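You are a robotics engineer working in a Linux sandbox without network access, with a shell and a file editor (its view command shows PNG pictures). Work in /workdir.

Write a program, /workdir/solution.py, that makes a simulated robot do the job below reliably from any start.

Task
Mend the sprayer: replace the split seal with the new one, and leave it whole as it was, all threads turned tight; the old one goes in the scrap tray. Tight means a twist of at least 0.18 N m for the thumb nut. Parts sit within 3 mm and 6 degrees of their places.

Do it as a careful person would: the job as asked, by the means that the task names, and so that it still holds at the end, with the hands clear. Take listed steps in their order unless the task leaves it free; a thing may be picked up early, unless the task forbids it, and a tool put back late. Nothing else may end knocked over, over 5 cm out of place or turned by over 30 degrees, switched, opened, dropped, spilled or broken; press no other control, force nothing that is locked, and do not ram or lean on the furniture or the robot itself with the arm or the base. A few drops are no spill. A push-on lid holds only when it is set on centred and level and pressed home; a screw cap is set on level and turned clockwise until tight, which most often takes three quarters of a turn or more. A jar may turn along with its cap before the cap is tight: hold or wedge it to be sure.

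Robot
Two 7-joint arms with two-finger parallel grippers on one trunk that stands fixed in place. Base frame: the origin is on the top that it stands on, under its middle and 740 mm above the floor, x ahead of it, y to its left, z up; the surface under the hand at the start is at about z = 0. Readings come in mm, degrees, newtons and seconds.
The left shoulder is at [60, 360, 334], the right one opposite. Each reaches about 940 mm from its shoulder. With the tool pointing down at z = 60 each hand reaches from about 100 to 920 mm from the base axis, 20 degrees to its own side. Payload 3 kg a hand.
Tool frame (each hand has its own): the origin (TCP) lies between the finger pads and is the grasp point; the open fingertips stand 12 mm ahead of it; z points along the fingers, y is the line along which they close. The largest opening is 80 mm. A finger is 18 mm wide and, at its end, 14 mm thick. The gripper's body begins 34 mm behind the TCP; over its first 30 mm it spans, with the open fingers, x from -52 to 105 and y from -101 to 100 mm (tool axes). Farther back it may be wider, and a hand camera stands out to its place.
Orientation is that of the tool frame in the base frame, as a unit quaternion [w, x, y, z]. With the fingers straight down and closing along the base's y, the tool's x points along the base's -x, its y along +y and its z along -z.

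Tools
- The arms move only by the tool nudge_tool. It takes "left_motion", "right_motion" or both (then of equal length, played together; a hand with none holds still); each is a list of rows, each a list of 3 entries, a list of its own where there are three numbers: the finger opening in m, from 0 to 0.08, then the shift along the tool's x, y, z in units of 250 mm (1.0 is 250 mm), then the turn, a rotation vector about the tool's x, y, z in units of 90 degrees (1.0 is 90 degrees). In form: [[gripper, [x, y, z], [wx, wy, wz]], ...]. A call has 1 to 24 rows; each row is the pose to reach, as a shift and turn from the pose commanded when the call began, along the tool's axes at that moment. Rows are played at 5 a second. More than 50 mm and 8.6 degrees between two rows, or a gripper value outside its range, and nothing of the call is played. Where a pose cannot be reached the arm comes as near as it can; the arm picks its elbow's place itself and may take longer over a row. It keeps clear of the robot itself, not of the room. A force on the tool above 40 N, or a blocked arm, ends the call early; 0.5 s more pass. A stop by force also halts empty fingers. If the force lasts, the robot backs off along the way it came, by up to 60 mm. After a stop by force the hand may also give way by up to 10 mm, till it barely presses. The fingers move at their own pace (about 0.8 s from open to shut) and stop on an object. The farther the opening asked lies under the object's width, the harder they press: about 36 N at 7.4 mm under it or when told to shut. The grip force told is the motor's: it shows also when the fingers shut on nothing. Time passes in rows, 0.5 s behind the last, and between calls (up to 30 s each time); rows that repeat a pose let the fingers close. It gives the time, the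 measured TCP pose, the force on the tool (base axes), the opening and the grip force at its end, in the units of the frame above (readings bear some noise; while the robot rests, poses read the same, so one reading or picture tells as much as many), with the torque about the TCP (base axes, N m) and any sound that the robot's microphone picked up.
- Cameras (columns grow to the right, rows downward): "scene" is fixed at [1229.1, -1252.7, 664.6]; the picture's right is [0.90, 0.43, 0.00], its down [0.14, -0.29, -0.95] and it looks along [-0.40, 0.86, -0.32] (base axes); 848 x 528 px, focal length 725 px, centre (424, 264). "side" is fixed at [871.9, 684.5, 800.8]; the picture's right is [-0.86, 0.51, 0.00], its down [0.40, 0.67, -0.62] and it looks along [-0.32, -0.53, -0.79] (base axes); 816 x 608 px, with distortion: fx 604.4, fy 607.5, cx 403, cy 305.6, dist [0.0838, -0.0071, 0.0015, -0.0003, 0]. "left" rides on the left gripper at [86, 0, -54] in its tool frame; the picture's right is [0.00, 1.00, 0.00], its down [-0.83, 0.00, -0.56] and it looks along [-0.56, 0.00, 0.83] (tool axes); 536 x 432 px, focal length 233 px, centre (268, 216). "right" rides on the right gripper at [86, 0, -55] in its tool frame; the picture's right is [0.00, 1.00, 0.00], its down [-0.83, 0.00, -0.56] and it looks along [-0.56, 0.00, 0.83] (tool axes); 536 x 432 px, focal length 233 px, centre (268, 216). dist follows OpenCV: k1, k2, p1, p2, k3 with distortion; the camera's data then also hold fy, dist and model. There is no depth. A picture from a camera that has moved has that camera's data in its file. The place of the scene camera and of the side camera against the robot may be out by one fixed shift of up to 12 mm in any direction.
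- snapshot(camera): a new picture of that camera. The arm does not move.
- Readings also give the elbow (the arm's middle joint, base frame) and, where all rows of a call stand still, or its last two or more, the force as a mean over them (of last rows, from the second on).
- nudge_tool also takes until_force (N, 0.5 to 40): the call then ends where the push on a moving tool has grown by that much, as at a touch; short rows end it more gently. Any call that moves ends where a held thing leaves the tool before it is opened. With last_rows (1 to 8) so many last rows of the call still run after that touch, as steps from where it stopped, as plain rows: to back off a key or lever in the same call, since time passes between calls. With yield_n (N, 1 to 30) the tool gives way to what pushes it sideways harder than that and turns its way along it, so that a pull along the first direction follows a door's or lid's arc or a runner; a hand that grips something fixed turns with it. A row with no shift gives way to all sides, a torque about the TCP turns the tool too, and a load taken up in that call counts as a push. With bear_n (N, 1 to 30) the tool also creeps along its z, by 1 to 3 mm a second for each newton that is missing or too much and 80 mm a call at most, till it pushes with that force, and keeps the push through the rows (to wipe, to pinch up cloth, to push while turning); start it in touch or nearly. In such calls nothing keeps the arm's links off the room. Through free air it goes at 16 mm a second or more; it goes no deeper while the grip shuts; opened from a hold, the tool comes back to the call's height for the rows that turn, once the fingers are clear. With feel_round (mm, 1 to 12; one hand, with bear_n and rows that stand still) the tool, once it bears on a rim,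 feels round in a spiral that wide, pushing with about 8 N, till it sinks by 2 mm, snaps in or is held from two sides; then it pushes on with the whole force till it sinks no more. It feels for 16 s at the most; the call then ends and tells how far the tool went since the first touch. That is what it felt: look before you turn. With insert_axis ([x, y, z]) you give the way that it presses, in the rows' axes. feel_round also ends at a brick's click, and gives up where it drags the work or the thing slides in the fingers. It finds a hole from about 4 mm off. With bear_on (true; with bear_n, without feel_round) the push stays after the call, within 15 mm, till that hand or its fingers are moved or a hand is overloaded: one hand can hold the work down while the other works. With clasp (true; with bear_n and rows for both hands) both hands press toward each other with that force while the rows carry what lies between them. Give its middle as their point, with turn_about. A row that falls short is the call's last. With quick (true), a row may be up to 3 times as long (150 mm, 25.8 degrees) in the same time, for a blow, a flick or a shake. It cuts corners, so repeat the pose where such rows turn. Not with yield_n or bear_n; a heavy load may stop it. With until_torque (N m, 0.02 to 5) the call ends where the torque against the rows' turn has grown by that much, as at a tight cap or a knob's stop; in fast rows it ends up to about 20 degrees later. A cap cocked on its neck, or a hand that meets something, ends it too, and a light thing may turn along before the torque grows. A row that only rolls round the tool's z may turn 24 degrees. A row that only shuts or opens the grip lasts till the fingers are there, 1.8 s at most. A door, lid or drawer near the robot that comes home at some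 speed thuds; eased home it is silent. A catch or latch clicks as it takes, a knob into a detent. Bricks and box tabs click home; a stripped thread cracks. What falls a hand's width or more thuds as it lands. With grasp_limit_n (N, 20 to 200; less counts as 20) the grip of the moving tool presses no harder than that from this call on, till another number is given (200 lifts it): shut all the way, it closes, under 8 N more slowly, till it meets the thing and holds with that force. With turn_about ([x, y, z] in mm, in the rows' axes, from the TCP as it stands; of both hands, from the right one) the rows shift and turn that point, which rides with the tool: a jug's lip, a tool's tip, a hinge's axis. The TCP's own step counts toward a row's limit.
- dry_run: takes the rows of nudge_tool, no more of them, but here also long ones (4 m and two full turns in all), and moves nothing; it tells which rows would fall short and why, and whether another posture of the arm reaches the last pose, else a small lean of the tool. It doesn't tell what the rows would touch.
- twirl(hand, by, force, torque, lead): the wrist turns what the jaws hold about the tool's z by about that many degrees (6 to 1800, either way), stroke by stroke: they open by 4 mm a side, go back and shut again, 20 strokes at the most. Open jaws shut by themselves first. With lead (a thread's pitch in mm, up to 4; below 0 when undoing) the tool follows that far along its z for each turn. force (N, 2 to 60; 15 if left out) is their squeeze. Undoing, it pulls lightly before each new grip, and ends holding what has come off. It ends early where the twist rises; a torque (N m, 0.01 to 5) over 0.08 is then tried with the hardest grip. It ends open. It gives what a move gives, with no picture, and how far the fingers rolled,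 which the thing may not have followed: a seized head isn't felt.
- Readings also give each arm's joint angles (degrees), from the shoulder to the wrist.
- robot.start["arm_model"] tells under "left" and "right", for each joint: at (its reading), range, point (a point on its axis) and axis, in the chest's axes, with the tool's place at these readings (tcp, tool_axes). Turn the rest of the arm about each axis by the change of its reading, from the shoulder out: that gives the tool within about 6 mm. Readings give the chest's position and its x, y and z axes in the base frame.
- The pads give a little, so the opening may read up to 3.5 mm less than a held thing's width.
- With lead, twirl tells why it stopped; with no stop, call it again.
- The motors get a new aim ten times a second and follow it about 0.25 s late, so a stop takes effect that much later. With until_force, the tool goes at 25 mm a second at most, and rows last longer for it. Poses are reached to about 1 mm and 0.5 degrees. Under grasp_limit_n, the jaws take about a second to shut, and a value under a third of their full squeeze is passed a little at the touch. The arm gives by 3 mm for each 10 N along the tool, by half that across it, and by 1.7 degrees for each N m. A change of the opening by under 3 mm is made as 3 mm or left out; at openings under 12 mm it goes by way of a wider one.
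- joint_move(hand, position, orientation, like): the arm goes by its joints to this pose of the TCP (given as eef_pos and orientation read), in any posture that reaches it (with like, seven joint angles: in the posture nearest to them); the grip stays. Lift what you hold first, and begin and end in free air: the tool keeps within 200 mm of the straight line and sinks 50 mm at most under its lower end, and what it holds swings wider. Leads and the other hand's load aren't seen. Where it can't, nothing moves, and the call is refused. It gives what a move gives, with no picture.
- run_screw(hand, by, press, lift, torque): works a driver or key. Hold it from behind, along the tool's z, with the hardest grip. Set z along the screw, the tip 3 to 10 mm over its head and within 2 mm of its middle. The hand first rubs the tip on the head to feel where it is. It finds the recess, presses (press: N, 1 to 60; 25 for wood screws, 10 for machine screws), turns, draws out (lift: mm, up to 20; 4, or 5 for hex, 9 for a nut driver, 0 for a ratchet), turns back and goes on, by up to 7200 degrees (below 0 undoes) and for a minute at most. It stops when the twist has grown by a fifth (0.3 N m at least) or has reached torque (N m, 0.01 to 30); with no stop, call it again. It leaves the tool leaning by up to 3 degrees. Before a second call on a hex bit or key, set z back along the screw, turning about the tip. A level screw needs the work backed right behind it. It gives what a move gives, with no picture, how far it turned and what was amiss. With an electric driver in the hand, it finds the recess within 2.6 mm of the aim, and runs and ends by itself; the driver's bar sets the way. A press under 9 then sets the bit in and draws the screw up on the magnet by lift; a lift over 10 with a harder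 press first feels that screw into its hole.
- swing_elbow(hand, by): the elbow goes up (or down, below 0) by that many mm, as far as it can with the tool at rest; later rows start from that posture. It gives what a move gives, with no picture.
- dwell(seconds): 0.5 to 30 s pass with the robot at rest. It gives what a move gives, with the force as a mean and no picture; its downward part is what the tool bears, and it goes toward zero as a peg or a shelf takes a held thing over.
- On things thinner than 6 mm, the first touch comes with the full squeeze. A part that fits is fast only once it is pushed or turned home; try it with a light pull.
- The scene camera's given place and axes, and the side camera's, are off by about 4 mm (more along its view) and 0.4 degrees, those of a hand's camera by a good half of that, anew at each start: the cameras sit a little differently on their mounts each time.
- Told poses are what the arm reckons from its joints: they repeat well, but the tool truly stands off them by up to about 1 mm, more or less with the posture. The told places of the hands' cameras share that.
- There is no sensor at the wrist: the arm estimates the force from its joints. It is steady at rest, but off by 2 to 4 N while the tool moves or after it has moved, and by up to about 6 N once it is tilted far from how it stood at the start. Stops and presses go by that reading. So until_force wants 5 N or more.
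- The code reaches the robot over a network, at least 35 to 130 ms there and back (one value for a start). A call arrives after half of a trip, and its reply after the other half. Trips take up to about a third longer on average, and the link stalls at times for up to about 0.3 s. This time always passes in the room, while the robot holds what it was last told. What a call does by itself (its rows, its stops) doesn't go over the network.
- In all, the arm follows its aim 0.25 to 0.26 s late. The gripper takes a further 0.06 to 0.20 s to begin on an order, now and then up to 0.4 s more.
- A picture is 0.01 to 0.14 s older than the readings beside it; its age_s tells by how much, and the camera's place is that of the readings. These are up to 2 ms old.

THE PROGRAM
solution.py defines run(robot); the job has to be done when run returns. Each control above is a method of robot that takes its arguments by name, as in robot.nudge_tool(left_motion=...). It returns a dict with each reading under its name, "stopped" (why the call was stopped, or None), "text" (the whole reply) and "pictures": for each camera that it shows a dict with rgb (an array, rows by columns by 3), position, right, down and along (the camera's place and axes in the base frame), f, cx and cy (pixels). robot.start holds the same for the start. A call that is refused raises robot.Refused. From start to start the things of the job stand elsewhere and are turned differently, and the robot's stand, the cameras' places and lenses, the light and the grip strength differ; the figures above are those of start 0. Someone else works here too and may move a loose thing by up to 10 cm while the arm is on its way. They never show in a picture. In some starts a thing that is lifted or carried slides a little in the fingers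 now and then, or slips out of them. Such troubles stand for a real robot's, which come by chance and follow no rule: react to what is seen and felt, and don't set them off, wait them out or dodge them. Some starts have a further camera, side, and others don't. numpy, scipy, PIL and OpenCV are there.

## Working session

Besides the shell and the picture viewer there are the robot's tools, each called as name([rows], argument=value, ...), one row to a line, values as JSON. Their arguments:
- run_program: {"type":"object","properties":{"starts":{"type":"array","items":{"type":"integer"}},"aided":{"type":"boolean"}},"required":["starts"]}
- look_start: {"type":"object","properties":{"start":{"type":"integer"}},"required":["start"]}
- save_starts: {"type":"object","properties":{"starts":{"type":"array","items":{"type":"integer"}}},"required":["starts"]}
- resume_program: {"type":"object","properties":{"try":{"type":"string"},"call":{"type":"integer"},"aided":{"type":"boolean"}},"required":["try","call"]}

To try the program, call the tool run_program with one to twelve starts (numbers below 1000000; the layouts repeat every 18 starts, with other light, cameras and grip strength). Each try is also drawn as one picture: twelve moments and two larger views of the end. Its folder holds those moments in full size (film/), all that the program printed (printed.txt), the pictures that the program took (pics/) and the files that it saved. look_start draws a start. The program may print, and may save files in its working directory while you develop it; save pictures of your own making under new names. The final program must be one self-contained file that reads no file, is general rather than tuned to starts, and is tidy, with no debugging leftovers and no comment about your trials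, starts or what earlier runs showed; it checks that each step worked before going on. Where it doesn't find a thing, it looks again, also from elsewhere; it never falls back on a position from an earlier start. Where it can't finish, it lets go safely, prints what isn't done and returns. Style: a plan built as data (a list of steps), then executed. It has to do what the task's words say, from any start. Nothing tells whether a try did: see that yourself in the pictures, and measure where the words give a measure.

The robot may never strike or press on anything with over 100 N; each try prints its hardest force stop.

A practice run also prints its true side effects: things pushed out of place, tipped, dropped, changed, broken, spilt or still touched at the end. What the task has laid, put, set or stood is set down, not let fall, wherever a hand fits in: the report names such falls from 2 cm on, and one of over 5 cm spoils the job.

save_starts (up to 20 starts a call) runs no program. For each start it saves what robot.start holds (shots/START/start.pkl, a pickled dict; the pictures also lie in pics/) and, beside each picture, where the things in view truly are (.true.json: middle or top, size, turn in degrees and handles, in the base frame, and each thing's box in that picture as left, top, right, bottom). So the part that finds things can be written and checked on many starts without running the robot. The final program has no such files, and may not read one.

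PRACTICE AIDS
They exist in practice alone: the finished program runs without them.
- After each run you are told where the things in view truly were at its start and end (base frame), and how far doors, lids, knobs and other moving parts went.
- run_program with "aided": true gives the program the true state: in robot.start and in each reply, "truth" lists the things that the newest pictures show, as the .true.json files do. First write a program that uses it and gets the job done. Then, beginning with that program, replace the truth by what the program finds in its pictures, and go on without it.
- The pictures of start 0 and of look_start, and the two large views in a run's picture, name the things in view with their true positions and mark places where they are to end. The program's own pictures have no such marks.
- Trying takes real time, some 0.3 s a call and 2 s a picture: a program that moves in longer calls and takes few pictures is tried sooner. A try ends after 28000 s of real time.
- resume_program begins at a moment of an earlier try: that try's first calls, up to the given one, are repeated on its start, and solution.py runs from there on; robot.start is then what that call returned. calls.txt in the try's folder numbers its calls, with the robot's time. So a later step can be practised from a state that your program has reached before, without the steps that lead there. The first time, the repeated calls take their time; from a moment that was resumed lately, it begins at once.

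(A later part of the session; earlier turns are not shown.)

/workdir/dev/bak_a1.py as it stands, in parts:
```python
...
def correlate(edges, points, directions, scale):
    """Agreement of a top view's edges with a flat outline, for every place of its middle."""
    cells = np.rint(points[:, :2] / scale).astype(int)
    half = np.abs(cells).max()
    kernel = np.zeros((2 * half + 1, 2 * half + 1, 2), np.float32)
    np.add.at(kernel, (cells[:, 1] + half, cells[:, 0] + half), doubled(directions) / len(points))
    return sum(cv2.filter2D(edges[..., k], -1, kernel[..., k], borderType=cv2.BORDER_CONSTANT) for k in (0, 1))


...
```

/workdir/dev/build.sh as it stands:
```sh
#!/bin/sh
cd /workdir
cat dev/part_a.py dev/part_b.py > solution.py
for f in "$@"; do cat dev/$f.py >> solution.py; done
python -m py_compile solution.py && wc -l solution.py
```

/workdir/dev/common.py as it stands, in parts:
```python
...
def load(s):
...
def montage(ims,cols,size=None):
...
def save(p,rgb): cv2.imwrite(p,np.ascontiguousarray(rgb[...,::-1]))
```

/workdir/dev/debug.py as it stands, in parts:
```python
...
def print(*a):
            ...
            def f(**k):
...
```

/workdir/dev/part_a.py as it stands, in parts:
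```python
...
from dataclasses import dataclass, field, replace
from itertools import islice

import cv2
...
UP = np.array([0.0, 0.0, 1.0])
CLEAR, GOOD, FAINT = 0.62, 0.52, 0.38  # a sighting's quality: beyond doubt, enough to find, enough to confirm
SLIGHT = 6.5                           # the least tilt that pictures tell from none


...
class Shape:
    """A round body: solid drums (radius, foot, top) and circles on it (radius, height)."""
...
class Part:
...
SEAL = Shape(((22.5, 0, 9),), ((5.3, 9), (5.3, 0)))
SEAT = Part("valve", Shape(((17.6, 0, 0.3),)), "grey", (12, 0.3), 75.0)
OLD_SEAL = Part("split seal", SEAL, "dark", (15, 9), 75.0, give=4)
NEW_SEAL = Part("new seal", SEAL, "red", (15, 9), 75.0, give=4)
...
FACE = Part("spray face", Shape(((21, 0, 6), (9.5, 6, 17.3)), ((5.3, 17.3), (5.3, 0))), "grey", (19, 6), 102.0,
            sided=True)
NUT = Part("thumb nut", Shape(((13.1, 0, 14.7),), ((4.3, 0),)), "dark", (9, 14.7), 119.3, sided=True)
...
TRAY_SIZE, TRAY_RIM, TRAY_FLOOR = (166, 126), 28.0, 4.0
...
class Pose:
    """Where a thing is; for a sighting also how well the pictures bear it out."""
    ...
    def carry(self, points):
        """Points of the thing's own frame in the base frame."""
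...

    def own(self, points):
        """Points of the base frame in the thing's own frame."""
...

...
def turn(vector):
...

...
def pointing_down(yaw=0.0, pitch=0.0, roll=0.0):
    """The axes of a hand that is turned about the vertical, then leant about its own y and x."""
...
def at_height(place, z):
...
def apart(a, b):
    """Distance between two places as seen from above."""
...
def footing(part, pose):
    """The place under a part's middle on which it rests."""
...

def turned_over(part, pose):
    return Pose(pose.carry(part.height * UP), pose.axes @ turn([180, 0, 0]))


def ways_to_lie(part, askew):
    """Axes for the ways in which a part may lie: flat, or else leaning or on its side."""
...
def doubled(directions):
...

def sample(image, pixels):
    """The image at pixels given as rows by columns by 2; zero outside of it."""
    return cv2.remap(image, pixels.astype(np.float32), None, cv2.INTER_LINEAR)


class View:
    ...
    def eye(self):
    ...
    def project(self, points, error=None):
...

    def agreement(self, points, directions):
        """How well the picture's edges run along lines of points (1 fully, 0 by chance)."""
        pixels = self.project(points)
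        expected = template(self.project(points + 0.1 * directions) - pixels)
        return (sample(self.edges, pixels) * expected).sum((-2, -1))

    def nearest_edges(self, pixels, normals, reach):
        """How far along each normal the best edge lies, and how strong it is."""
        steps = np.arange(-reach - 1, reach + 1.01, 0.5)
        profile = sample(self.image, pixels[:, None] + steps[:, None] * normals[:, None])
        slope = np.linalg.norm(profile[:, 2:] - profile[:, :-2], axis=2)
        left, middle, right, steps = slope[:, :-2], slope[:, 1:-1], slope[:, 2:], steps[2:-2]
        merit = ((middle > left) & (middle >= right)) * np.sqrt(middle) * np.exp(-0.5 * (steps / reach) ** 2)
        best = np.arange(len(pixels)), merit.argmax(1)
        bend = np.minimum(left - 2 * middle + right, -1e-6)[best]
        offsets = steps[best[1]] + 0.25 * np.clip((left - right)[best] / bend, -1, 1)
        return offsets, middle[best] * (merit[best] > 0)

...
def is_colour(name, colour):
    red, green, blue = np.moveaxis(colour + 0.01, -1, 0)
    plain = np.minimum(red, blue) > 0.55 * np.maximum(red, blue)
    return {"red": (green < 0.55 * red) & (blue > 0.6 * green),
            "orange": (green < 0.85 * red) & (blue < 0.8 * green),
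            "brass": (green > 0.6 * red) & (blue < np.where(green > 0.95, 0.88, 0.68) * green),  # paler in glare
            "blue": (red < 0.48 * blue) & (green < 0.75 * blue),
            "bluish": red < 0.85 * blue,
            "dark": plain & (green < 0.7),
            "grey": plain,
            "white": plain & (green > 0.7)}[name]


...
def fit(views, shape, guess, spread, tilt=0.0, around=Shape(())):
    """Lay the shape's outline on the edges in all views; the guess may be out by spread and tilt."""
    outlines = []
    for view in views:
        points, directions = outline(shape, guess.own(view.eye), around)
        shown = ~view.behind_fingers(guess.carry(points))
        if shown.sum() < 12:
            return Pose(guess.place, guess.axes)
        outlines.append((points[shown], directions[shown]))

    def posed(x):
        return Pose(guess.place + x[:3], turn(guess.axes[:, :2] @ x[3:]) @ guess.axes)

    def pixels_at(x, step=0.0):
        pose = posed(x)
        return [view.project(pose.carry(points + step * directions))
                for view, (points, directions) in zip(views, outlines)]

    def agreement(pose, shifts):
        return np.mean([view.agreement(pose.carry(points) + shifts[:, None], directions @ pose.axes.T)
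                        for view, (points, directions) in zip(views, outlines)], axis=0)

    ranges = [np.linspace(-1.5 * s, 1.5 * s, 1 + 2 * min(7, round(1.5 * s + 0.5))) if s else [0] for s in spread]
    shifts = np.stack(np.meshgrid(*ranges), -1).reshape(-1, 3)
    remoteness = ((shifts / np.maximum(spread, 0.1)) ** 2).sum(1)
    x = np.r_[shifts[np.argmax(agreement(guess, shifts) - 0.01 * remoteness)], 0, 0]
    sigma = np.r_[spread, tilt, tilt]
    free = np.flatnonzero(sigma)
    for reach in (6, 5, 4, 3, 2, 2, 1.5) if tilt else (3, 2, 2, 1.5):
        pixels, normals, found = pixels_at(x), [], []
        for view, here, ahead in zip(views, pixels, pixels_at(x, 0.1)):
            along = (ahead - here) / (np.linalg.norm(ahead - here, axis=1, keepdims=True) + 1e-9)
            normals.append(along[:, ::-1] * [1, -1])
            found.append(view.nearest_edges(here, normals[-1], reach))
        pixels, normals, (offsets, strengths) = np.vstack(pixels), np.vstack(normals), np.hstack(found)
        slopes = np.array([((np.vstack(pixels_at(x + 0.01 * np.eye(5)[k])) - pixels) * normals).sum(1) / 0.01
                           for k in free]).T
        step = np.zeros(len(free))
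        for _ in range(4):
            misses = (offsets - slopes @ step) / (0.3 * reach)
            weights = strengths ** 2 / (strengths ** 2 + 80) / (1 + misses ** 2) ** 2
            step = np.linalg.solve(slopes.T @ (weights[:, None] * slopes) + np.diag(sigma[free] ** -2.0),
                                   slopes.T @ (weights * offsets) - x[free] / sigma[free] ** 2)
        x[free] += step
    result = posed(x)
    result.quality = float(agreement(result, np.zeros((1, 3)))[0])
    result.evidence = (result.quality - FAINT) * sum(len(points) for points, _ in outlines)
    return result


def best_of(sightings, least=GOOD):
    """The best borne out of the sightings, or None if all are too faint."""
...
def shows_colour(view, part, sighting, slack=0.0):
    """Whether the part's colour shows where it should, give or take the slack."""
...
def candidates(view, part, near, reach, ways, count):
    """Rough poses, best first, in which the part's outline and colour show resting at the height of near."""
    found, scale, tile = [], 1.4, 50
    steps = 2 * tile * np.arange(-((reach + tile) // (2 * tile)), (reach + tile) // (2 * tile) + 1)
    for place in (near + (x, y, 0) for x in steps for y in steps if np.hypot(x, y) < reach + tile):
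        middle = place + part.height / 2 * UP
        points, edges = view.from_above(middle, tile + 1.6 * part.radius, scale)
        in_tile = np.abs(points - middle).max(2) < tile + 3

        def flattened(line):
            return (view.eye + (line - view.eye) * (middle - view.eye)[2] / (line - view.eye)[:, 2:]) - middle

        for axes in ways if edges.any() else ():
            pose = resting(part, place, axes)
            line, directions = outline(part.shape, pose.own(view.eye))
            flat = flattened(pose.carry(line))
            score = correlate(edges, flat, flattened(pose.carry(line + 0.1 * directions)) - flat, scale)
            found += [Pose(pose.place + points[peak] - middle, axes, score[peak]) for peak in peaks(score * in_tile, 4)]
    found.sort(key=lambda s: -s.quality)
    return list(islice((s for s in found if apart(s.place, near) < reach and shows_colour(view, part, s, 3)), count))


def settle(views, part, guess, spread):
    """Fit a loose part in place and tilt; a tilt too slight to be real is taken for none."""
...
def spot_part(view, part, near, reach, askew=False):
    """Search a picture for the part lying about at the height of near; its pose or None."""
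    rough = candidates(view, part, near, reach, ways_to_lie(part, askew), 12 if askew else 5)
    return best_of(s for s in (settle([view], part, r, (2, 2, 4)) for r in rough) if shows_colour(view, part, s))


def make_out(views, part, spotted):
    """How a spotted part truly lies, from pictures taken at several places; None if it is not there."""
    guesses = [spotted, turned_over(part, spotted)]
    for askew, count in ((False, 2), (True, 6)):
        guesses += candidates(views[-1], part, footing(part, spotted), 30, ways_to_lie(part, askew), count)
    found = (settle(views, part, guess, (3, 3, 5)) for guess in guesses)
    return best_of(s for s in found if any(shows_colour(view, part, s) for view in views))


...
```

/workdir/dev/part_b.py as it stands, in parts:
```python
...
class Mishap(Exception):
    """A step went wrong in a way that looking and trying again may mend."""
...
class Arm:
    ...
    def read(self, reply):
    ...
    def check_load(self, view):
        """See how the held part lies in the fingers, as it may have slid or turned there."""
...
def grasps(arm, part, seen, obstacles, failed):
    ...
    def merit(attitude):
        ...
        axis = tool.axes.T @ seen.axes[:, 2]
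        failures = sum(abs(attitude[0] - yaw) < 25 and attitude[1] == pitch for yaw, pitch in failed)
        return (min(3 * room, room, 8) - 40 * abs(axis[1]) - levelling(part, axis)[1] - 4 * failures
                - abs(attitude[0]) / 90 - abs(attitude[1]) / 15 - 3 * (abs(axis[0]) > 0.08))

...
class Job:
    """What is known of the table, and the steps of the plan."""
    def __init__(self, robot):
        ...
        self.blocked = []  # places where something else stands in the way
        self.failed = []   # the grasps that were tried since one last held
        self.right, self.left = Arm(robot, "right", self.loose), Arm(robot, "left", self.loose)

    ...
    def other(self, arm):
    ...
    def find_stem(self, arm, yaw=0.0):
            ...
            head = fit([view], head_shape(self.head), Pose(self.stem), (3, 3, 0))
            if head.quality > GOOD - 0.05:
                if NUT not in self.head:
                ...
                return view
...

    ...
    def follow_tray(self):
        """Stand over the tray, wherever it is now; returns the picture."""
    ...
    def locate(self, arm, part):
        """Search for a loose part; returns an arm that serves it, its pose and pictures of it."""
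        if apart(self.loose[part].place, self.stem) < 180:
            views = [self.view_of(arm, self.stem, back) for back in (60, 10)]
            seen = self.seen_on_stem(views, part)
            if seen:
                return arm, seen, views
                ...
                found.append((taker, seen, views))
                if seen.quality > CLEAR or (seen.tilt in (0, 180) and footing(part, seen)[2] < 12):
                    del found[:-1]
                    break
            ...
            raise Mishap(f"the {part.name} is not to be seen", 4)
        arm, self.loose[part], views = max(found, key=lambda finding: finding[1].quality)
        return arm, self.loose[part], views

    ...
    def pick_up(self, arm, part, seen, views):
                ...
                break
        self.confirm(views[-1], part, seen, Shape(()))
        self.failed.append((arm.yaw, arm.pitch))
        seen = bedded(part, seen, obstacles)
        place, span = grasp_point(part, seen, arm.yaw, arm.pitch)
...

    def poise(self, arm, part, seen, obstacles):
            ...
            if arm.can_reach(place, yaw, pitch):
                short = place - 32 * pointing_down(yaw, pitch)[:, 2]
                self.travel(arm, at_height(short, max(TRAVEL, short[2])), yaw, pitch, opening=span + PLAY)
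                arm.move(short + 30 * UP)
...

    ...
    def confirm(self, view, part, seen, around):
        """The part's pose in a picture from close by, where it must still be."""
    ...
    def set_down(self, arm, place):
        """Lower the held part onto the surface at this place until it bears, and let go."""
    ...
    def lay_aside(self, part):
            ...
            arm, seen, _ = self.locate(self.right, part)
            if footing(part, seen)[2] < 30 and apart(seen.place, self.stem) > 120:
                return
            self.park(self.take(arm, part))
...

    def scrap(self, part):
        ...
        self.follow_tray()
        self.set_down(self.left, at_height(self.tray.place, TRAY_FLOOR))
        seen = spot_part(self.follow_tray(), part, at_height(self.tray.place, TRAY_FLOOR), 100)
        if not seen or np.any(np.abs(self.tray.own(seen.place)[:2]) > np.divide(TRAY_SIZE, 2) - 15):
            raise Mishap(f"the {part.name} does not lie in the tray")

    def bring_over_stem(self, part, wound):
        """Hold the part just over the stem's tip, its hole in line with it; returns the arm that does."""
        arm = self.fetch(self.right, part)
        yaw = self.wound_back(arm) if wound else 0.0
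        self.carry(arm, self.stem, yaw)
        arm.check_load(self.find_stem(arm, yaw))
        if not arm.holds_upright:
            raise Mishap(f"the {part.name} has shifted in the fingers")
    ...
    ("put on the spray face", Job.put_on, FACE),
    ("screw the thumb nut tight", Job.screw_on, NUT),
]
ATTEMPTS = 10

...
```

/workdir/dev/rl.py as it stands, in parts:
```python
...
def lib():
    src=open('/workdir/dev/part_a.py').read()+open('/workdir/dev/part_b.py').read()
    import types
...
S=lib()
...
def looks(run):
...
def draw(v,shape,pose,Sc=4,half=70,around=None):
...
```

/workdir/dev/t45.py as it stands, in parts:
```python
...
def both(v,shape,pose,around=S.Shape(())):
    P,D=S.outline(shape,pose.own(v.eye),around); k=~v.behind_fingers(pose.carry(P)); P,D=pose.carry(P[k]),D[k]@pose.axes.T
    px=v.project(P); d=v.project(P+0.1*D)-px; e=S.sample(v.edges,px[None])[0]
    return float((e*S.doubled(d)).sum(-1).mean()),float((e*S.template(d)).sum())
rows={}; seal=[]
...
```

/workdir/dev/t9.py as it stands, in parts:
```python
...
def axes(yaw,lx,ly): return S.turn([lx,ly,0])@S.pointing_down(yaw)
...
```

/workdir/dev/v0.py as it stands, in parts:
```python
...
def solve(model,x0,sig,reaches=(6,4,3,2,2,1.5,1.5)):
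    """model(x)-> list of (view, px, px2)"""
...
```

```bash
cd /workdir/dev; cp bak_a1.py part_a.py; python - <<'E'
s=open('part_a.py').read()
def rep(a,b):
    global s
    assert s.count(a)==1,a
    s=s.replace(a,b)
rep('''def sample(image, pixels):''','''def evening(directions):
    """Weights for an outline's points under which all directions count alike: a straight edge earns little."""
    bias = doubled(directions).mean(0)
    along = doubled(directions) @ bias
    return np.clip(1 - along * (bias @ bias) / (np.mean(along ** 2) + 1e-12), 0.15, 2)


def sample(image, pixels):''')
rep('''    def agreement(self, points, directions):
        """How well the picture's edges run along lines of points (1 fully, 0 by chance)."""
        pixels = self.project(points)
        expected = doubled(self.project(points + 0.1 * directions) - pixels)
        return (sample(self.edges, pixels) * expected).sum(-1).mean(-1)
''','''    def tangents(self, points, directions):
        """Which way these directions run in the picture."""
        steps = self.project(points + 0.1 * directions) - self.project(points)
        return steps / (np.linalg.norm(steps, axis=-1, keepdims=True) + 1e-9)

    def agreement(self, points, directions, weights):
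        """How well the picture's edges run along lines of points (1 fully, 0 by chance)."""
        along = sample(self.edges, self.project(points)) * doubled(self.tangents(points, directions))
        return np.average(along.sum(-1), -1, weights)
''')
rep('''        outlines.append((points[shown], directions[shown]))
''','''        weights = evening(view.tangents(guess.carry(points), directions @ guess.axes.T))
        outlines.append((view, points[shown], directions[shown], weights[shown]))
''')
rep('''    def pixels_at(x, step=0.0):
        pose = posed(x)
        return [view.project(pose.carry(points + step * directions))
                for view, (points, directions) in zip(views, outlines)]

    def agreement(pose, shifts):
        return np.mean([view.agreement(pose.carry(points) + shifts[:, None], directions @ pose.axes.T)
                        for view, (points, directions) in zip(views, outlines)], axis=0)
''','''    def pixels_at(pose):
        return np.vstack([view.project(pose.carry(points)) for view, points, _, _ in outlines])

    def agreement(pose, shifts):
        return np.mean([view.agreement(pose.carry(points) + shifts[:, None], directions @ pose.axes.T, weights)
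                        for view, points, directions, weights in outlines], axis=0)

    def edges_near(pose, reach):
        normals, found = [], []
        for view, points, directions, _ in outlines:
            normals.append(view.tangents(pose.carry(points), directions @ pose.axes.T)[:, ::-1] * [1, -1])
            found.append(view.nearest_edges(view.project(pose.carry(points)), normals[-1], reach))
        return np.vstack(normals), *np.hstack(found)
''')
rep('''        pixels, normals, found = pixels_at(x), [], []
        for view, here, ahead in zip(views, pixels, pixels_at(x, 0.1)):
            along = (ahead - here) / (np.linalg.norm(ahead - here, axis=1, keepdims=True) + 1e-9)
            normals.append(along[:, ::-1] * [1, -1])
            found.append(view.nearest_edges(here, normals[-1], reach))
        pixels, normals, (offsets, strengths) = np.vstack(pixels), np.vstack(normals), np.hstack(found)
        slopes = np.array([((np.vstack(pixels_at(x + 0.01 * np.eye(5)[k])) - pixels) * normals).sum(1) / 0.01
                           for k in free]).T
        step = np.zeros(len(free))
        for _ in range(4):
            misses = (offsets - slopes @ step) / (0.3 * reach)
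            weights = strengths ** 2 / (strengths ** 2 + 80) / (1 + misses ** 2) ** 2
            step = np.linalg.solve(slopes.T @ (weights[:, None] * slopes) + np.diag(sigma[free] ** -2.0),
                                   slopes.T @ (weights * offsets) - x[free] / sigma[free] ** 2)
''','''        pixels, (normals, offsets, strengths) = pixels_at(posed(x)), edges_near(posed(x), reach)
        slopes = np.array([((pixels_at(posed(x + 0.01 * np.eye(5)[k])) - pixels) * normals).sum(1) / 0.01
                           for k in free]).T
        step = np.zeros(len(free))
        for _ in range(4):
            misses = (offsets - slopes @ step) / (0.3 * reach)
            trust = strengths ** 2 / (strengths ** 2 + 80) / (1 + misses ** 2) ** 2
            step = np.linalg.solve(slopes.T @ (trust[:, None] * slopes) + np.diag(sigma[free] ** -2.0),
                                   slopes.T @ (trust * offsets) - x[free] / sigma[free] ** 2)
''')
rep("sum(len(points) for points, _ in outlines)","len(pixels)")
rep('''    np.add.at(kernel, (cells[:, 1] + half, cells[:, 0] + half), doubled(directions) / len(points))
''','''    weights = evening(directions)[:, None]
    np.add.at(kernel, (cells[:, 1] + half, cells[:, 0] + half), doubled(directions) * weights / weights.sum())
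''')
rep('''    found.sort(key=lambda s: -s.quality)
    return list(islice((s for s in found if apart(s.place, near) < reach and shows_colour(view, part, s, 3)), count))
''','''    chosen = []
    for pose in sorted(found, key=lambda s: -s.quality):
        if len(chosen) < count and apart(pose.place, near) < reach and shows_colour(view, part, pose, 3):
            if reach < tile or sum(apart(pose.place, other.place) < 20 for other in chosen) < 4:
                chosen.append(pose)
    return chosen
''')
rep("from itertools import islice\n","")
rep('''            "dark": plain & (green < 0.7),
            "grey": plain,
''','''            "black": green < 0.25,
            "dark": plain & (green < 0.7),
            "grey": plain & (green > 0.2),
''')
rep('OLD_SEAL = Part("split seal", SEAL, "dark"','OLD_SEAL = Part("split seal", SEAL, "black"')
open('part_a.py','w').write(s)
E
cat > t46.py <<'E'
from rl import *
import time
run='026_start8'; L=looks(run)
T=np.array([597,-129,20.])
for n in [101,106,128,129,130,134,140,100]:
    v=view(run,n,L=L)
    near=S.at_height(v.tool.place-[25,0,0],4)
    t=time.time()
    c=S.candidates(v,S.FACE,near,150,S.ways_to_lie(S.FACE,True),60)
    t=time.time()-t
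    fs=[(k,S.settle([v],S.FACE,s,(2,2,4))) for k,s in enumerate(c)]
    fs=[(k,f) for k,f in fs if S.shows_colour(v,S.FACE,f)]
    tr=[(round(f.quality,2),k,round(f.tilt)) for k,f in fs if S.apart(f.place,T)<14]
    fa=[(round(f.quality,2),k,f.place[:2].round().tolist()) for k,f in fs if S.apart(f.place,T)>=30]
    print(n,'%.0fs'%t,'true',sorted(tr)[::-1][:3],'false',sorted(fa)[::-1][:3])
E
python t46.py
```

```text
101 17s true [(0.39, 14, 107), (0.29, 8, 137), (0.28, 23, 66)] false [(0.34, 11, [581.0, -97.0]), (0.34, 9, [535.0, -49.0]), (0.33, 19, [611.0, -60.0])]
106 15s true [(0.63, 36, 89), (0.09, 53, 164)] false [(0.47, 22, [748.0, -92.0]), (0.47, 0, [774.0, -119.0]), (0.46, 3, [768.0, -119.0])]
128 12s true [(0.58, 9, 90), (0.37, 46, 96), (0.37, 5, 70)] false [(0.32, 55, [604.0, -190.0]), (0.31, 22, [548.0, -105.0]), (0.3, 12, [676.0, -216.0])]
129 12s true [(0.27, 9, 93), (0.21, 22, 136), (0.2, 42, 120)] false [(0.42, 4, [534.0, -53.0]), (0.37, 8, [579.0, -97.0]), (0.37, 6, [533.0, -51.0])]
130 12s true [(0.46, 40, 90), (0.38, 7, 87)] false [(0.28, 48, [606.0, -190.0]), (0.23, 55, [655.0, -194.0]), (0.23, 37, [474.0, -339.0])]
134 12s true [(0.47, 23, 113), (0.43, 32, 131), (0.41, 0, 113)] false [(0.49, 8, [751.0, -82.0]), (0.47, 36, [746.0, -21.0]), (0.47, 27, [746.0, -113.0])]
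140 12s true [(0.38, 1, 92), (0.37, 2, 153), (0.29, 13, 132)] false [(0.39, 9, [547.0, 81.0]), (0.39, 7, [616.0, -51.0]), (0.38, 10, [537.0, -43.0])]
100 18s true [(0.25, 47, 66), (0.22, 8, 115), (0.2, 49, 151)] false [(0.42, 4, [533.0, -52.0]), (0.4, 6, [533.0, -51.0]), (0.4, 5, [533.0, -51.0])]
```

```bash
cd /workdir/dev; python - <<'E'
def edit(f,pairs):
    s=open(f).read()
    for a,b in pairs:
        assert s.count(a)==1,a
        s=s.replace(a,b)
    open(f,'w').write(s)
edit('part_a.py',[
('''CLEAR, GOOD, FAINT = 0.62, 0.52, 0.38  # a sighting's quality: beyond doubt, enough to find, enough to confirm
SLIGHT = 6.5                           # the least tilt that pictures tell from none
''','''CLEAR, GOOD, FAIR, FAINT = 0.62, 0.52, 0.46, 0.38  # grades of a sighting's quality
SLIGHT = 6.5  # the least tilt that pictures tell from none
FRONT = 735   # x of the table's front edge, about
'''),
('''    rough = candidates(view, part, near, reach, ways_to_lie(part, askew), 12 if askew else 5)
    return best_of(s for s in (settle([view], part, r, (2, 2, 4)) for r in rough) if shows_colour(view, part, s))
''','''    rough = candidates(view, part, near, reach, ways_to_lie(part, askew), 40 if askew else 5)
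    found = (settle([view], part, guess, (2, 2, 4)) for guess in rough if guess.place[0] < FRONT)
    return best_of((s for s in found if shows_colour(view, part, s)), FAINT if askew else GOOD)
'''),
('''    return best_of(s for s in found if any(shows_colour(view, part, s) for view in views))
''','''    return best_of((s for s in found if any(shows_colour(view, part, s) for view in views)), FAIR)
'''),
])
edit('part_b.py',[
("head.quality > GOOD - 0.05","head.quality > FAIR"),
('''        failures = sum(abs(attitude[0] - yaw) < 25 and attitude[1] == pitch for yaw, pitch in failed)
''','''        failures = sum(apart(spot, seen.place) < 30 and abs(attitude[0] - yaw) < 25 and attitude[1] == pitch
                       for spot, yaw, pitch in failed)
'''),
("self.failed = []   # the grasps that were tried since one last held","self.failed = []   # place, yaw and pitch of the grasps that were tried since one last held"),
('''                if seen.quality > CLEAR or (seen.tilt in (0, 180) and footing(part, seen)[2] < 12):
''','''                if seen.quality > (GOOD if lies_flat(part, seen) else CLEAR):
'''),
('''        arm, self.loose[part], views = max(found, key=lambda finding: finding[1].quality)
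''','''        arm, self.loose[part], views = max(found, key=promise)
'''),
('''        """Search for a loose part; returns an arm that serves it, its pose and pictures of it."""
''','''        """Search for a loose part; returns an arm that serves it, its pose and pictures of it."""
        def promise(finding):
            return finding[1].quality - 0.1 * sum(apart(spot, finding[1].place) < 30 for spot, *_ in self.failed)

'''),
('''        self.confirm(views[-1], part, seen, Shape(()))
        self.failed.append((arm.yaw, arm.pitch))
''','''        self.confirm(views[-1], part, seen, Shape(()))
'''),
('''                short = place - 32 * pointing_down(yaw, pitch)[:, 2]
''','''                self.failed.append((seen.place, yaw, pitch))
                short = place - 32 * pointing_down(yaw, pitch)[:, 2]
'''),
('''            if footing(part, seen)[2] < 30 and apart(seen.place, self.stem) > 120:
''','''            if lies_flat(part, seen) and apart(seen.place, self.stem) > 120:
'''),
('''        self.set_down(self.left, at_height(self.tray.place, TRAY_FLOOR))
        seen = spot_part(self.follow_tray(), part, at_height(self.tray.place, TRAY_FLOOR), 100)
        if not seen or np.any(np.abs(self.tray.own(seen.place)[:2]) > np.divide(TRAY_SIZE, 2) - 15):
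            raise Mishap(f"the {part.name} does not lie in the tray")
''','''        self.set_down(self.left, at_height(self.tray.place, TRAY_FLOOR))
        if not self.in_tray(part):
            raise Mishap(f"the {part.name} does not lie in the tray")

    def in_tray(self, part):
        seen = spot_part(self.follow_tray(), part, at_height(self.tray.place, TRAY_FLOOR), 100)
        return seen and np.all(np.abs(self.tray.own(seen.place)[:2]) < np.divide(TRAY_SIZE, 2) - 15)

    def check_scrap(self, part):
        if self.left.part or self.right.part or not self.in_tray(part):
            self.scrap(part)
'''),
('''    ("screw the thumb nut tight", Job.screw_on, NUT),
''','''    ("screw the thumb nut tight", Job.screw_on, NUT),
    ("see that the split seal is still in the tray", Job.check_scrap, OLD_SEAL),
'''),
])
edit('part_a.py',[('''def turned_over(part, pose):''','''def lies_flat(part, pose):
    """Whether the part rests on its foot or its top, on the table or a plate on it."""
    return pose.tilt in (0, 180) and footing(part, pose)[2] < 18


def turned_over(part, pose):''')])
E
grep -h "make_out" ../runs/02[0-6]*/log.txt | grep "tilt 0 " | sed 's/.*make_out \(.*\): \[\(.*\)\] tilt.*/\1 \2/' | awk '{print $NF}' | sort -n | awk '{a[NR]=$1} END{print NR,a[1],a[int(NR*.1)],a[int(NR*.5)],a[int(NR*.9)],a[NR-6],a[NR-3],a[NR]}'; grep -h "make_out new seal" ../runs/02[0-6]*/log.txt | head -4 | cut -c1-100
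```

```text
164 -2.8 0.4 7.4 16.3 116.3 116.7 118.
      make_out new seal: [ 413.8 -331.3   16.1] tilt 0 q 0.96 e 144 axis [0. 0. 1.] (2.1s)
      make_out new seal: [ 406.1 -223.7   15.3] tilt 0 q 0.96 e 142 axis [0. 0. 1.] (1.8s)
      make_out new seal: [ 448.8 -336.9   15.7] tilt 0 q 0.95 e 141 axis [0. 0. 1.] (2.6s)
      make_out new seal: [ 469.  -196.9   15.7] tilt 0 q 0.95 e 139 axis [0. 0. 1.] (2.3s)
```

```bash
cd /workdir/dev; python - <<'E'
s=open('part_a.py').read()
s=s.replace("    return pose.tilt in (0, 180) and footing(part, pose)[2] < 18\n","    return not SLIGHT < pose.tilt < 180 - SLIGHT and footing(part, pose)[2] < 12\n")
open('part_a.py','w').write(s)
E
sed -i 's/    return float((e\*S.doubled(d)).sum(-1).mean()),float((e\*S.template(d)).sum())/    return float((e*S.doubled(d)).sum(-1).mean()),float(np.average((e*S.doubled(d)).sum(-1),weights=w[k]))/; s/k=~v.behind_fingers(pose.carry(P));/k=~v.behind_fingers(pose.carry(P)); w=S.evening(v.tangents(pose.carry(P),D@pose.axes.T));/' t45.py; python t45.py | head -12; ./build.sh debug chaos toss
```

```text
('check_load', 'bumper') 31 old min/med 0.4 0.57 new 0.32 0.5 diff -0.1 -0.02
('check_load', 'diffuser') 31 old min/med 0.7 0.8 new 0.69 0.8 diff -0.01 -0.0
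('check_load', 'new seal') 21 old min/med 0.69 0.74 new 0.68 0.72 diff -0.03 -0.01
('check_load', 'split seal') 13 old min/med 0.61 0.65 new 0.6 0.64 diff -0.02 -0.0
('check_load', 'spray face') 27 old min/med 0.74 0.81 new 0.74 0.81 diff -0.0 0.0
('check_load', 'thumb nut') 23 old min/med 0.49 0.65 new 0.51 0.66 diff 0.0 0.02
('fit confirm', 'bumper') 43 old min/med 0.46 0.77 new 0.47 0.77 diff -0.03 0.01
('fit confirm', 'diffuser') 44 old min/med 0.59 0.82 new 0.6 0.82 diff -0.01 0.01
('fit confirm', 'new seal') 26 old min/med 0.72 0.9 new 0.73 0.9 diff -0.01 0.01
('fit confirm', 'split seal') 17 old min/med 0.59 0.65 new 0.62 0.67 diff 0.01 0.04
('fit confirm', 'spray face') 36 old min/med 0.53 0.7 new 0.53 0.69 diff -0.0 0.0
('fit confirm', 'thumb nut') 43 old min/med 0.43 0.69 new 0.45 0.69 diff -0.03 0.02
1426 solution.py
```

```bash
cd /workdir/dev; cat > t47.py <<'E'
from rl import *
import os
parts={'thumb nut':S.NUT,'spray face':S.FACE,'bumper':S.BUMPER,'diffuser':S.DIFFUSER,'split seal':S.OLD_SEAL,'new seal':S.NEW_SEAL}
out=[]
for run in sorted(os.listdir('/workdir/runs')):
    if not os.path.exists(f'/workdir/runs/{run}/log.txt') or int(run[:3]) not in (20,21,22,24,25,26): continue
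    L=looks(run); last=None; part=None
    for l in open(f'/workdir/runs/{run}/log.txt'):
        if l.startswith('====='): part=next((p for k,p in parts.items() if k in l),None)
        m=re.match(r'\s+look (\d+)',l)
        if m: last=int(m[1])
        m=re.match(r'\s+(check_load).*\[(.*?)\] tilt (\d+) q (\S+)',l)
        if m and part is S.BUMPER and m[3]=='180':
            v=view(run,last,L=L); p=np.array(m[2].split(),float)
            a=object.__new__(S.Arm); a.part=part;a.span=part.width;a.width=v.opening;a.tool=v.tool;a.load=S.Pose(np.array([0,0,14.]),S.turn([180,0,0]))
            a.check_load(v); out.append((float(m[4]),a.load.quality,*(a.load.place-p),a.load.tilt))
out=np.array(out); print(out[np.argsort(out[:,1])][:8]); print(np.median(out,0), np.abs(out[:,2:5]).max(0))
E
python t47.py
```

```text
[[  0.65   0.63   0.47  -0.15  -0.4  180.  ]
 [  0.72   0.65  -0.87   0.06   0.57 180.  ]
 [  0.7    0.66  -0.33   0.04   0.5  180.  ]
 [  0.71   0.66  -0.33  -0.02   0.49 180.  ]
 [  0.7    0.67  -0.52   0.     0.4  180.  ]
 [  0.71   0.67   0.03   0.07   0.01 180.  ]
 [  0.69   0.68   0.07  -0.03   0.1  180.  ]
 [  0.73   0.69   1.    -0.12  -0.7  180.  ]]
[  0.74   0.73   0.21  -0.01  -0.3  180.  ] [1.25 0.26 0.9 ]
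```

run_program(starts=[8], aided=true)

```text
start 8: the program ran to its end; ended at 1231 s after 381 calls; force stops 0; side effects: none; picture: runs/027_start8/film.png
truly, at the start (base frame, mm): spray valve middle [582.0, 8.0, 63.0], turned 85.0 degrees; new seal middle [462.0, -273.0, 21.0], turned 85.0 degrees; brass diffuser middle [585.0, 41.0, 89.0], turned 85.0 degrees; rubber bumper middle [585.0, 41.0, 101.0], turned 85.0 degrees; spray face middle [585.0, 41.0, 110.0], turned 85.0 degrees; thumb nut middle [585.0, 41.0, 126.0], turned 85.0 degrees; split seal middle [585.0, 41.0, 80.0], turned 85.0 degrees; spray scrap top [554.0, 278.0, 4.0], turned 107.0 degrees; white parts board middle [561.0, -282.0, 8.0], turned 85.0 degrees; scrap tray middle [554.0, 278.0, 14.0], turned 107.0 degrees; sprayer leaflet middle [208.0, 42.0, 133.0], turned 97.0 degrees
truly, at the end (base frame, mm): spray valve middle [582.0, 8.0, 63.0], turned 85.0 degrees; new seal middle [462.0, -273.0, 21.0], turned 85.0 degrees; brass diffuser middle [585.0, 41.0, 90.0], turned 85.0 degrees; rubber bumper middle [585.0, 41.0, 102.0], turned 85.0 degrees; spray face middle [499.0, -99.0, 20.0], turned -32.0 degrees; thumb nut middle [553.0, -234.0, 16.0], turned -27.0 degrees; split seal middle [585.0, 41.0, 80.0], turned 85.0 degrees; spray scrap top [554.0, 278.0, 4.0], turned 107.0 degrees; scrap tray middle [554.0, 278.0, 14.0], turned 107.0 degrees; white parts board middle [561.0, -282.0, 8.0], turned 85.0 degrees
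  [toss thumb nut at [ 529. -104.  150.] pitch 85]
unscrew the thumb nut: the thumb nut slipped out of the fingers
  [toss spray face at [ 472. -166.  150.] pitch 75]
take off the spray face: the spray face slipped out of the fingers
take off the spray face: the spray face slipped out of the fingers
take off the spray face: the spray face is not to be seen
take off the spray face: the spray face is not to be seen
Not done: take off the spray face; take off the bumper; take off the diffuser; put the split seal in the scrap tray; put on the new seal; put on the diffuser; put on the bumper; put on the spray face; screw the thumb nut tight; see that the split seal is still in the tray.
```

```bash
cd /workdir/runs/027_start8; n=$(grep -n "toss spray face" log.txt | cut -d: -f1); tail -n +$n log.txt | grep -v "nudge\|can_reach\|: None" | awk '/TRUE/{if($0==p)next;p=$0} !/look/' | cut -c1-150 | head -50
```

```text
##   [toss spray face at [ 472. -166.  150.] pitch 75]
## take off the spray face: the spray face slipped out of the fingers
      TRUE spray face [488.0, -105.0, 12.0] tilt 135
      spot_part spray face near [ 473.1 -165.8    4. ] askew True: [ 483.7 -102.1   20. ] tilt 132 q 0.67 e 34 (13.6s)
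      make_out spray face: [ 484.3 -101.4   18.8] tilt 132 q 0.79 e 96 axis [ 0.6 -0.4 -0.7] (3.0s)
      spot_part spray face near [ 484.3 -101.4    4. ] askew False: [ 486.8 -104.    19.5] tilt 163 q 0.69 e 36 (0.6s)
      make_out spray face: [ 484.3 -101.5   19.4] tilt 132 q 0.80 e 101 axis [ 0.6 -0.4 -0.7] (2.8s)
      grasps [(-35, 0, 6), (145, 45, 6), (-35, -15, 6)] (0.5s)
      make_out spray face: [ 484.7 -101.4   18.2] tilt 134 q 0.82 e 140 axis [ 0.6 -0.4 -0.7] (3.9s)
      fit confirm n1 r21 [ 484.7 -101.4   18.2] -> [ 484.6 -101.4   18.2] tilt 134 q 0.85 e 37
      fit confirm n1 r21 [ 484.7 -101.4   19. ] -> [ 484.1 -101.5   19. ] tilt 134 q 0.81 e 34
      TRUE spray face [489.0, -105.0, 48.0] tilt 135
      check_load [2.6 0.1 2.2] tilt 46 q 0.76 e 0 square False (0.1s)
## take off the spray face: the spray face slipped out of the fingers
      TRUE spray face [499.0, -99.0, 20.0] tilt 90
      spot_part spray face near [ 485.9 -103.1    4. ] askew True: [504.7 -90.7  22.6] tilt 115 q 0.46 e 12 (13.8s)
      spot_part spray face near [ 510. -135.    4.] askew True: [ 550.8 -223.8   22.9] tilt 146 q 0.49 e 12 (13.6s)
      spot_part spray face near [585.7  41.1 108. ] askew True: [574.9  31.2 125.8] tilt 111 q 0.45 e 7 (3.5s)
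      spot_part spray face near [585.7  41.1 119.3] askew True: [604.7  62.5 143.6] tilt 134 q 0.40 e 0 (3.3s)
      spot_part spray face near [370.   0.   4.] askew True: [303.  -98.2  23.6] tilt 130 q 0.41 e 4 (13.7s)
      spot_part spray face near [ 650. -135.    4.] askew True: [612.2 -59.5  27. ] tilt 154 q 0.42 e 5 (11.6s)
      spot_part spray face near [ 510. -270.    4.] askew True: [ 545.9 -233.7   19.5] tilt 119 q 0.43 e 6 (13.9s)
      spot_part spray face near [ 370. -405.    4.] askew True: [ 455.2 -285.6   23. ] tilt 152 q 0.53 e 17 (13.8s)
      spot_part spray face near [ 650. -405.    4.] askew True: [ 719.4 -493.8   25.4] tilt 136 q 0.41 e 3 (11.8s)
      spot_part spray face near [ 510. -540.    4.] askew True: [ 499.7 -638.1   23.8] tilt 63 q 0.47 e 13 (13.6s)
      spot_part spray face near [ 370. -540.    4.] askew True: [ 418.5 -662.3   20.6] tilt 159 q 0.45 e 8 (13.7s)
      spot_part spray face near [ 650. -540.    4.] askew True: [ 731.8 -471.8   24.3] tilt 159 q 0.41 e 4 (12.4s)
      spot_part spray face near [510. 405.   4.] askew True: [467.  545.   22.5] tilt 56 q 0.43 e 8 (13.8s)
      spot_part spray face near [510. 540.   4.] askew True: [519.6 568.4  25.9] tilt 118 q 0.47 e 10 (13.9s)
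      spot_part spray face near [370. 540.   4.] askew True: [377.7 569.3  23.8] tilt 113 q 0.47 e 11 (13.7s)
      spot_part spray face near [650. 540.   4.] askew True: [691.9 568.5  26.2] tilt 98 q 0.49 e 14 (12.6s)
## take off the spray face: the spray face is not to be seen
      spot_part spray face near [ 485.9 -103.1    4. ] askew True: [505.  -90.5  22.1] tilt 115 q 0.48 e 13 (13.6s)
      spot_part spray face near [ 510. -135.    4.] askew True: [ 557.8 -226.9   23.5] tilt 160 q 0.48 e 12 (14.6s)
      spot_part spray face near [585.7  41.1 108. ] askew True: [609.1  58.8 128.3] tilt 55 q 0.41 e 1 (3.7s)
      spot_part spray face near [ 650. -135.    4.] askew True: [612.3 -59.2  27.4] tilt 154 q 0.42 e 5 (12.4s)
      spot_part spray face near [ 510. -270.    4.] askew True: [ 545.5 -232.7   20.4] tilt 138 q 0.40 e 3 (14.8s)
      spot_part spray face near [ 370. -405.    4.] askew True: [ 457.  -285.3   23. ] tilt 135 q 0.52 e 16 (15.1s)
      spot_part spray face near [ 650. -405.    4.] askew True: [ 718.9 -494.6   25.4] tilt 134 q 0.42 e 5 (12.1s)
      spot_part spray face near [ 510. -540.    4.] askew True: [ 499.4 -639.3   21.9] tilt 64 q 0.44 e 9 (14.0s)
      spot_part spray face near [ 370. -540.    4.] askew True: [ 418.4 -662.2   20.9] tilt 159 q 0.44 e 8 (14.2s)
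      spot_part spray face near [ 650. -540.    4.] askew True: [ 732.3 -470.6   26.3] tilt 158 q 0.45 e 9 (12.6s)
      spot_part spray face near [510. 405.   4.] askew True: [466.7 544.1  23.7] tilt 56 q 0.39 e 2 (14.5s)
      spot_part spray face near [510. 540.   4.] askew True: [520.4 569.   24.4] tilt 113 q 0.48 e 11 (13.5s)
      spot_part spray face near [370. 540.   4.] askew True: [379.4 568.3  23.9] tilt 116 q 0.49 e 13 (13.7s)
      spot_part spray face near [650. 540.   4.] askew True: [664.  569.3  22.7] tilt 113 q 0.49 e 13 (12.6s)
## take off the spray face: the spray face is not to be seen
===== take the hands away
## Not done: take off the spray face; take off the bumper; take off the diffuser; put the split seal in the scrap tray; put on the new seal; put on th
```

```bash
cd /workdir/runs/027_start8; n=$(grep -n "check_load \[2.6 0.1 2.2\]" log.txt | cut -d: -f1); sed -n "$((n-7)),$((n+32))p" log.txt | grep -v TRUE | cut -c1-175 | sed 's/ err \[[^]]*\]$//'
```

```text
      look 45 right tcp [486.7, -102.1, 21.1] att [-34.55, -0.03, 0.11] w 59.8
      fit confirm n1 r21 [ 484.7 -101.4   19. ] -> [ 484.1 -101.5   19. ] tilt 134 q 0.81 e 34
 330.1 r nudge aim [ 486.5 -102.5   21. ] [-35   0   0] err [0.2 0.3 0.2] w 41.2/33.2 F [0.4 0.7 1.1] q [ 2 23 91]  
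 331.3 r nudge aim [ 486.6 -102.4   56.1] [-35   0   0] err [-0.4 -0.5  0. ] w 41.2/32.6 F [0.1 0.6 0.9] q [ 0 28 87]  
      look 46 right tcp [486.2, -102.9, 56.1] att [-34.55, -0.03, 0.11] w 41.2
      check_load [2.6 0.1 2.2] tilt 46 q 0.76 e 0 square False (0.1s)
      can_reach (array([ 543.5, -329.8,   18. ]), 0, 45) True (0.0s)
 332.9 r nudge aim [ 486.4 -102.6  165. ] [-35   0   0] err [-0.5 -0.5 -0.3] w 14.5/0.0 F [-0.2  0.9  0.9] q [-13  43  73]  row 3: the held thing left the tool; the commanded 
## take off the spray face: the spray face slipped out of the fingers
 334.1 r nudge aim [ 485.9 -103.1  164.7] [-35   0   0] err [ 0.5 -0.1  0.2] w 60.0/0.1 F [-0.5  0.4  0.7] q [-12  43  74]  
 334.9 l nudge aim [470.2 479.8 330.3] [0 0 0] err [ 0.1 -0.3 -0.2] w 80.0/0.1 F [ 0.2 -0.5 -1.1] q [-30  13 -20]  
 336.9 r nudge aim [645.7  41.1 165. ] [0 0 0] err [-0.5  0.7 -0.9] w 60.0/0.1 F [-1.2  0.4  1.2] q [ 6 36 50]  
      look 47 right tcp [645.2, 41.8, 164.1] att [0.23, 0.0, 0.11] w 60.0
 338.2 r nudge aim [595.7  41.1 165. ] [0 0 0] err [ 0.1 -0.4  0.3] w 60.0/0.1 F [0.7 0.7 1.3] q [ 2 39 54]  
      look 48 right tcp [595.8, 40.7, 165.3] att [0.11, -0.11, 0.0] w 60.0
      seen_on_stem spray face: None (0.2s)
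 340.3 r nudge aim [ 510.9 -103.1  165. ] [0 0 0] err [-0.5 -0.2  0.4] w 60.0/0.0 F [0.  1.6 0.9] q [-20  49  43]  
      look 49 right tcp [510.4, -103.3, 165.4] att [0.11, -0.23, 0.0] w 60.0
      spot_part spray face near [ 485.9 -103.1    4. ] askew False: None (0.6s)
      spot_part spray face near [ 485.9 -103.1    4. ] askew True: [504.7 -90.7  22.6] tilt 115 q 0.46 e 12 (13.8s)
 355.9 r nudge aim [ 559.7 -140.7  165. ] [0 0 0] err [-0.5 -0.1 -0.2] w 60.0/0.2 F [-0.6  0.2  0.3] q [-21  45  38]  
      look 50 right tcp [559.2, -140.8, 164.8] att [-0.23, 0.11, 0.0] w 60.0
      make_out spray face: None axis None (3.0s)
 360.0 r nudge aim [ 535. -135.  165.] [0 0 0] err [0.3 0.1 0. ] w 60.0/0.0 F [0.1 0.6 1.5] q [-22  47  38]  
      look 51 right tcp [535.3, -134.9, 165.0] att [-0.34, 0.0, 0.0] w 60.0
      spot_part spray face near [ 510. -135.    4.] askew False: None (0.7s)
 362.4 r nudge aim [535.   0. 165.] [0 0 0] err [-0.8  0.3 -0.3] w 60.0/0.0 F [-0.8  0.1  1.3] q [-4 43 55]  
      look 52 right tcp [534.2, 0.3, 164.7] att [-0.23, 0.11, 0.11] w 60.0
      spot_part spray face near [510.   0.   4.] askew False: None (0.6s)
 364.9 r nudge aim [ 395. -135.  165.] [0 0 0] err [ 0.1 -0.8  0.2] w 60.0/0.1 F [0.  1.5 2.3] q [-18  54  21]  
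      look 53 right tcp [395.1, -135.8, 165.2] att [0.23, 0.0, 0.0] w 60.0
```

```bash
cd /workdir/dev; cat > t48.py <<'E'
from rl import *
run='027_start8'; L=looks(run)
ns=[49,50,51,52,53,48]
vs=[view(run,n,L=L) for n in ns]
best=None
for b in range(0,360,15):
    ax=S.turn([0,0,b])@S.turn([90,0,0])
    g=S.Pose(np.array([499,-99,21.])-ax[:,2]*8,ax)
    s=S.settle(vs,S.FACE,g,(2,2,2))
    if best is None or s.quality>best.quality: best=s
s=best; print(s.place,s.tilt,s.axes[:,2],s.quality,[round(S.fit([v],S.FACE.shape,s,(0.5,0.5,0.5)).quality,2) for v in vs])
ims=[draw(v,S.FACE.shape,s,Sc=5,half=30) for v in vs]
ed=[]
for v in vs:
    w=type('V',(),{})(); rgb=v.rgb; m=np.linalg.norm(v.edges,axis=2); v.rgb=np.dstack([m*255]*3).astype(np.uint8); ed.append(draw(v,S.FACE.shape,s,Sc=5,half=30)); v.rgb=rgb
save('/workdir/out/edge.png',montage(ims[:4]+ed[:4],4))
E
python t48.py
```

```text
[504.84 -91.17  20.63] 91.77458495618686 [-0.52 -0.85 -0.03] 0.5228705338038219 [0.46, 0.56, 0.57, 0.43, 0.46, 0.55]
```

View /workdir/out/edge.png

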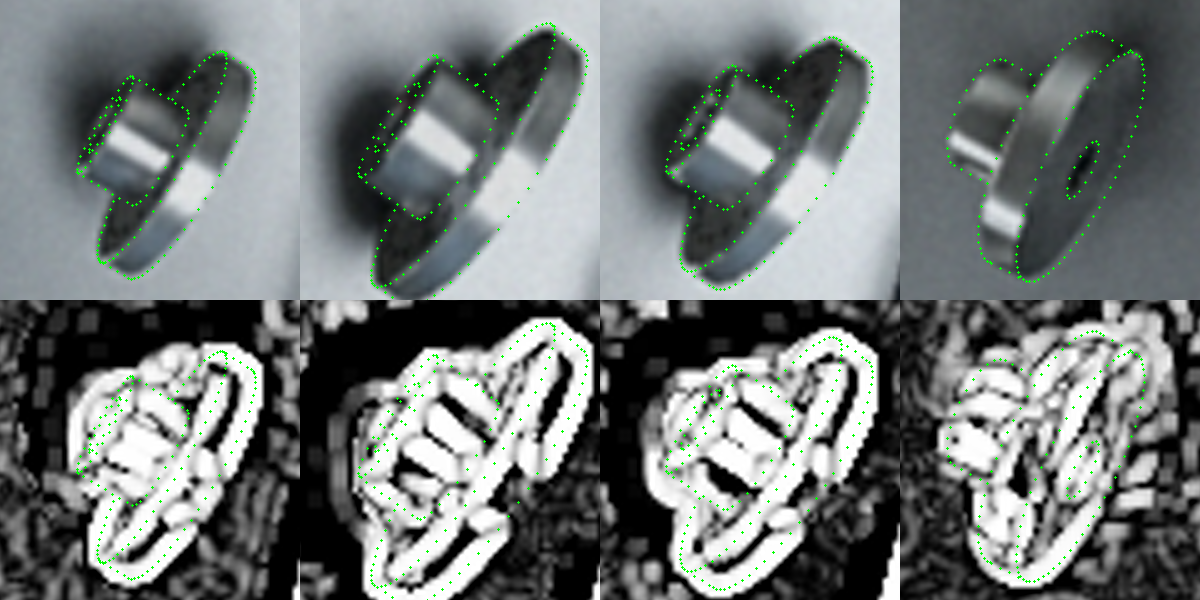

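```bash
cd /workdir/dev; cat > t49.py <<'E'
from rl import *
import time
for run,ns,T,A in (('027_start8',[49,50],[504.84,-91.17,20.63],[-0.52,-0.85,0]),('026_start8',[101,106],[597,-129.2,21.3],[-0.42,0.9,0]),('026_start8',[106,128],[597,-129.2,21.3],[-0.42,0.9,0])):
    L=looks(run); vs=[view(run,n,L=L) for n in ns]; T=np.array(T);A=np.array(A)
    ang=lambda s: round(float(np.degrees(np.arccos(np.clip(s.axes[:,2]@A/np.linalg.norm(A),-1,1)))))
    for v in vs:
        t=time.time(); c=S.candidates(v,S.FACE,S.at_height(T+A*6,2),30,S.ways_to_lie(S.FACE,True),24); t1=time.time()-t
        fs=[S.settle(vs,S.FACE,g,(3,3,5)) for g in c]
        print(run,'%.1f %.1f'%(t1,time.time()-t-t1),' '.join(f"{k}:{ang(g)}>{ang(f)}/{f.quality:.2f}" for k,(g,f) in enumerate(zip(c,fs)) if f.quality>0.38 or ang(g)<30))
E
python t49.py
```

```text
027_start8 1.3 5.1 1:24>25/0.40 14:11>2/0.52
027_start8 1.2 5.0 14:24>26/0.41
026_start8 1.3 4.4 0:26>22/0.31 8:25>22/0.18 17:14>1/0.21 21:25>21/0.06 22:7>3/0.53
026_start8 1.2 4.6 0:7>3/0.53 1:14>3/0.53 3:14>3/0.17 6:14>3/0.13 10:25>14/0.30
026_start8 1.2 4.2 0:7>2/0.57 1:14>2/0.56 3:14>7/0.16 6:14>16/0.11 10:25>22/0.32
026_start8 1.3 4.2 2:25>22/0.32 4:7>2/0.57 8:26>26/0.24 20:14>2/0.55
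```

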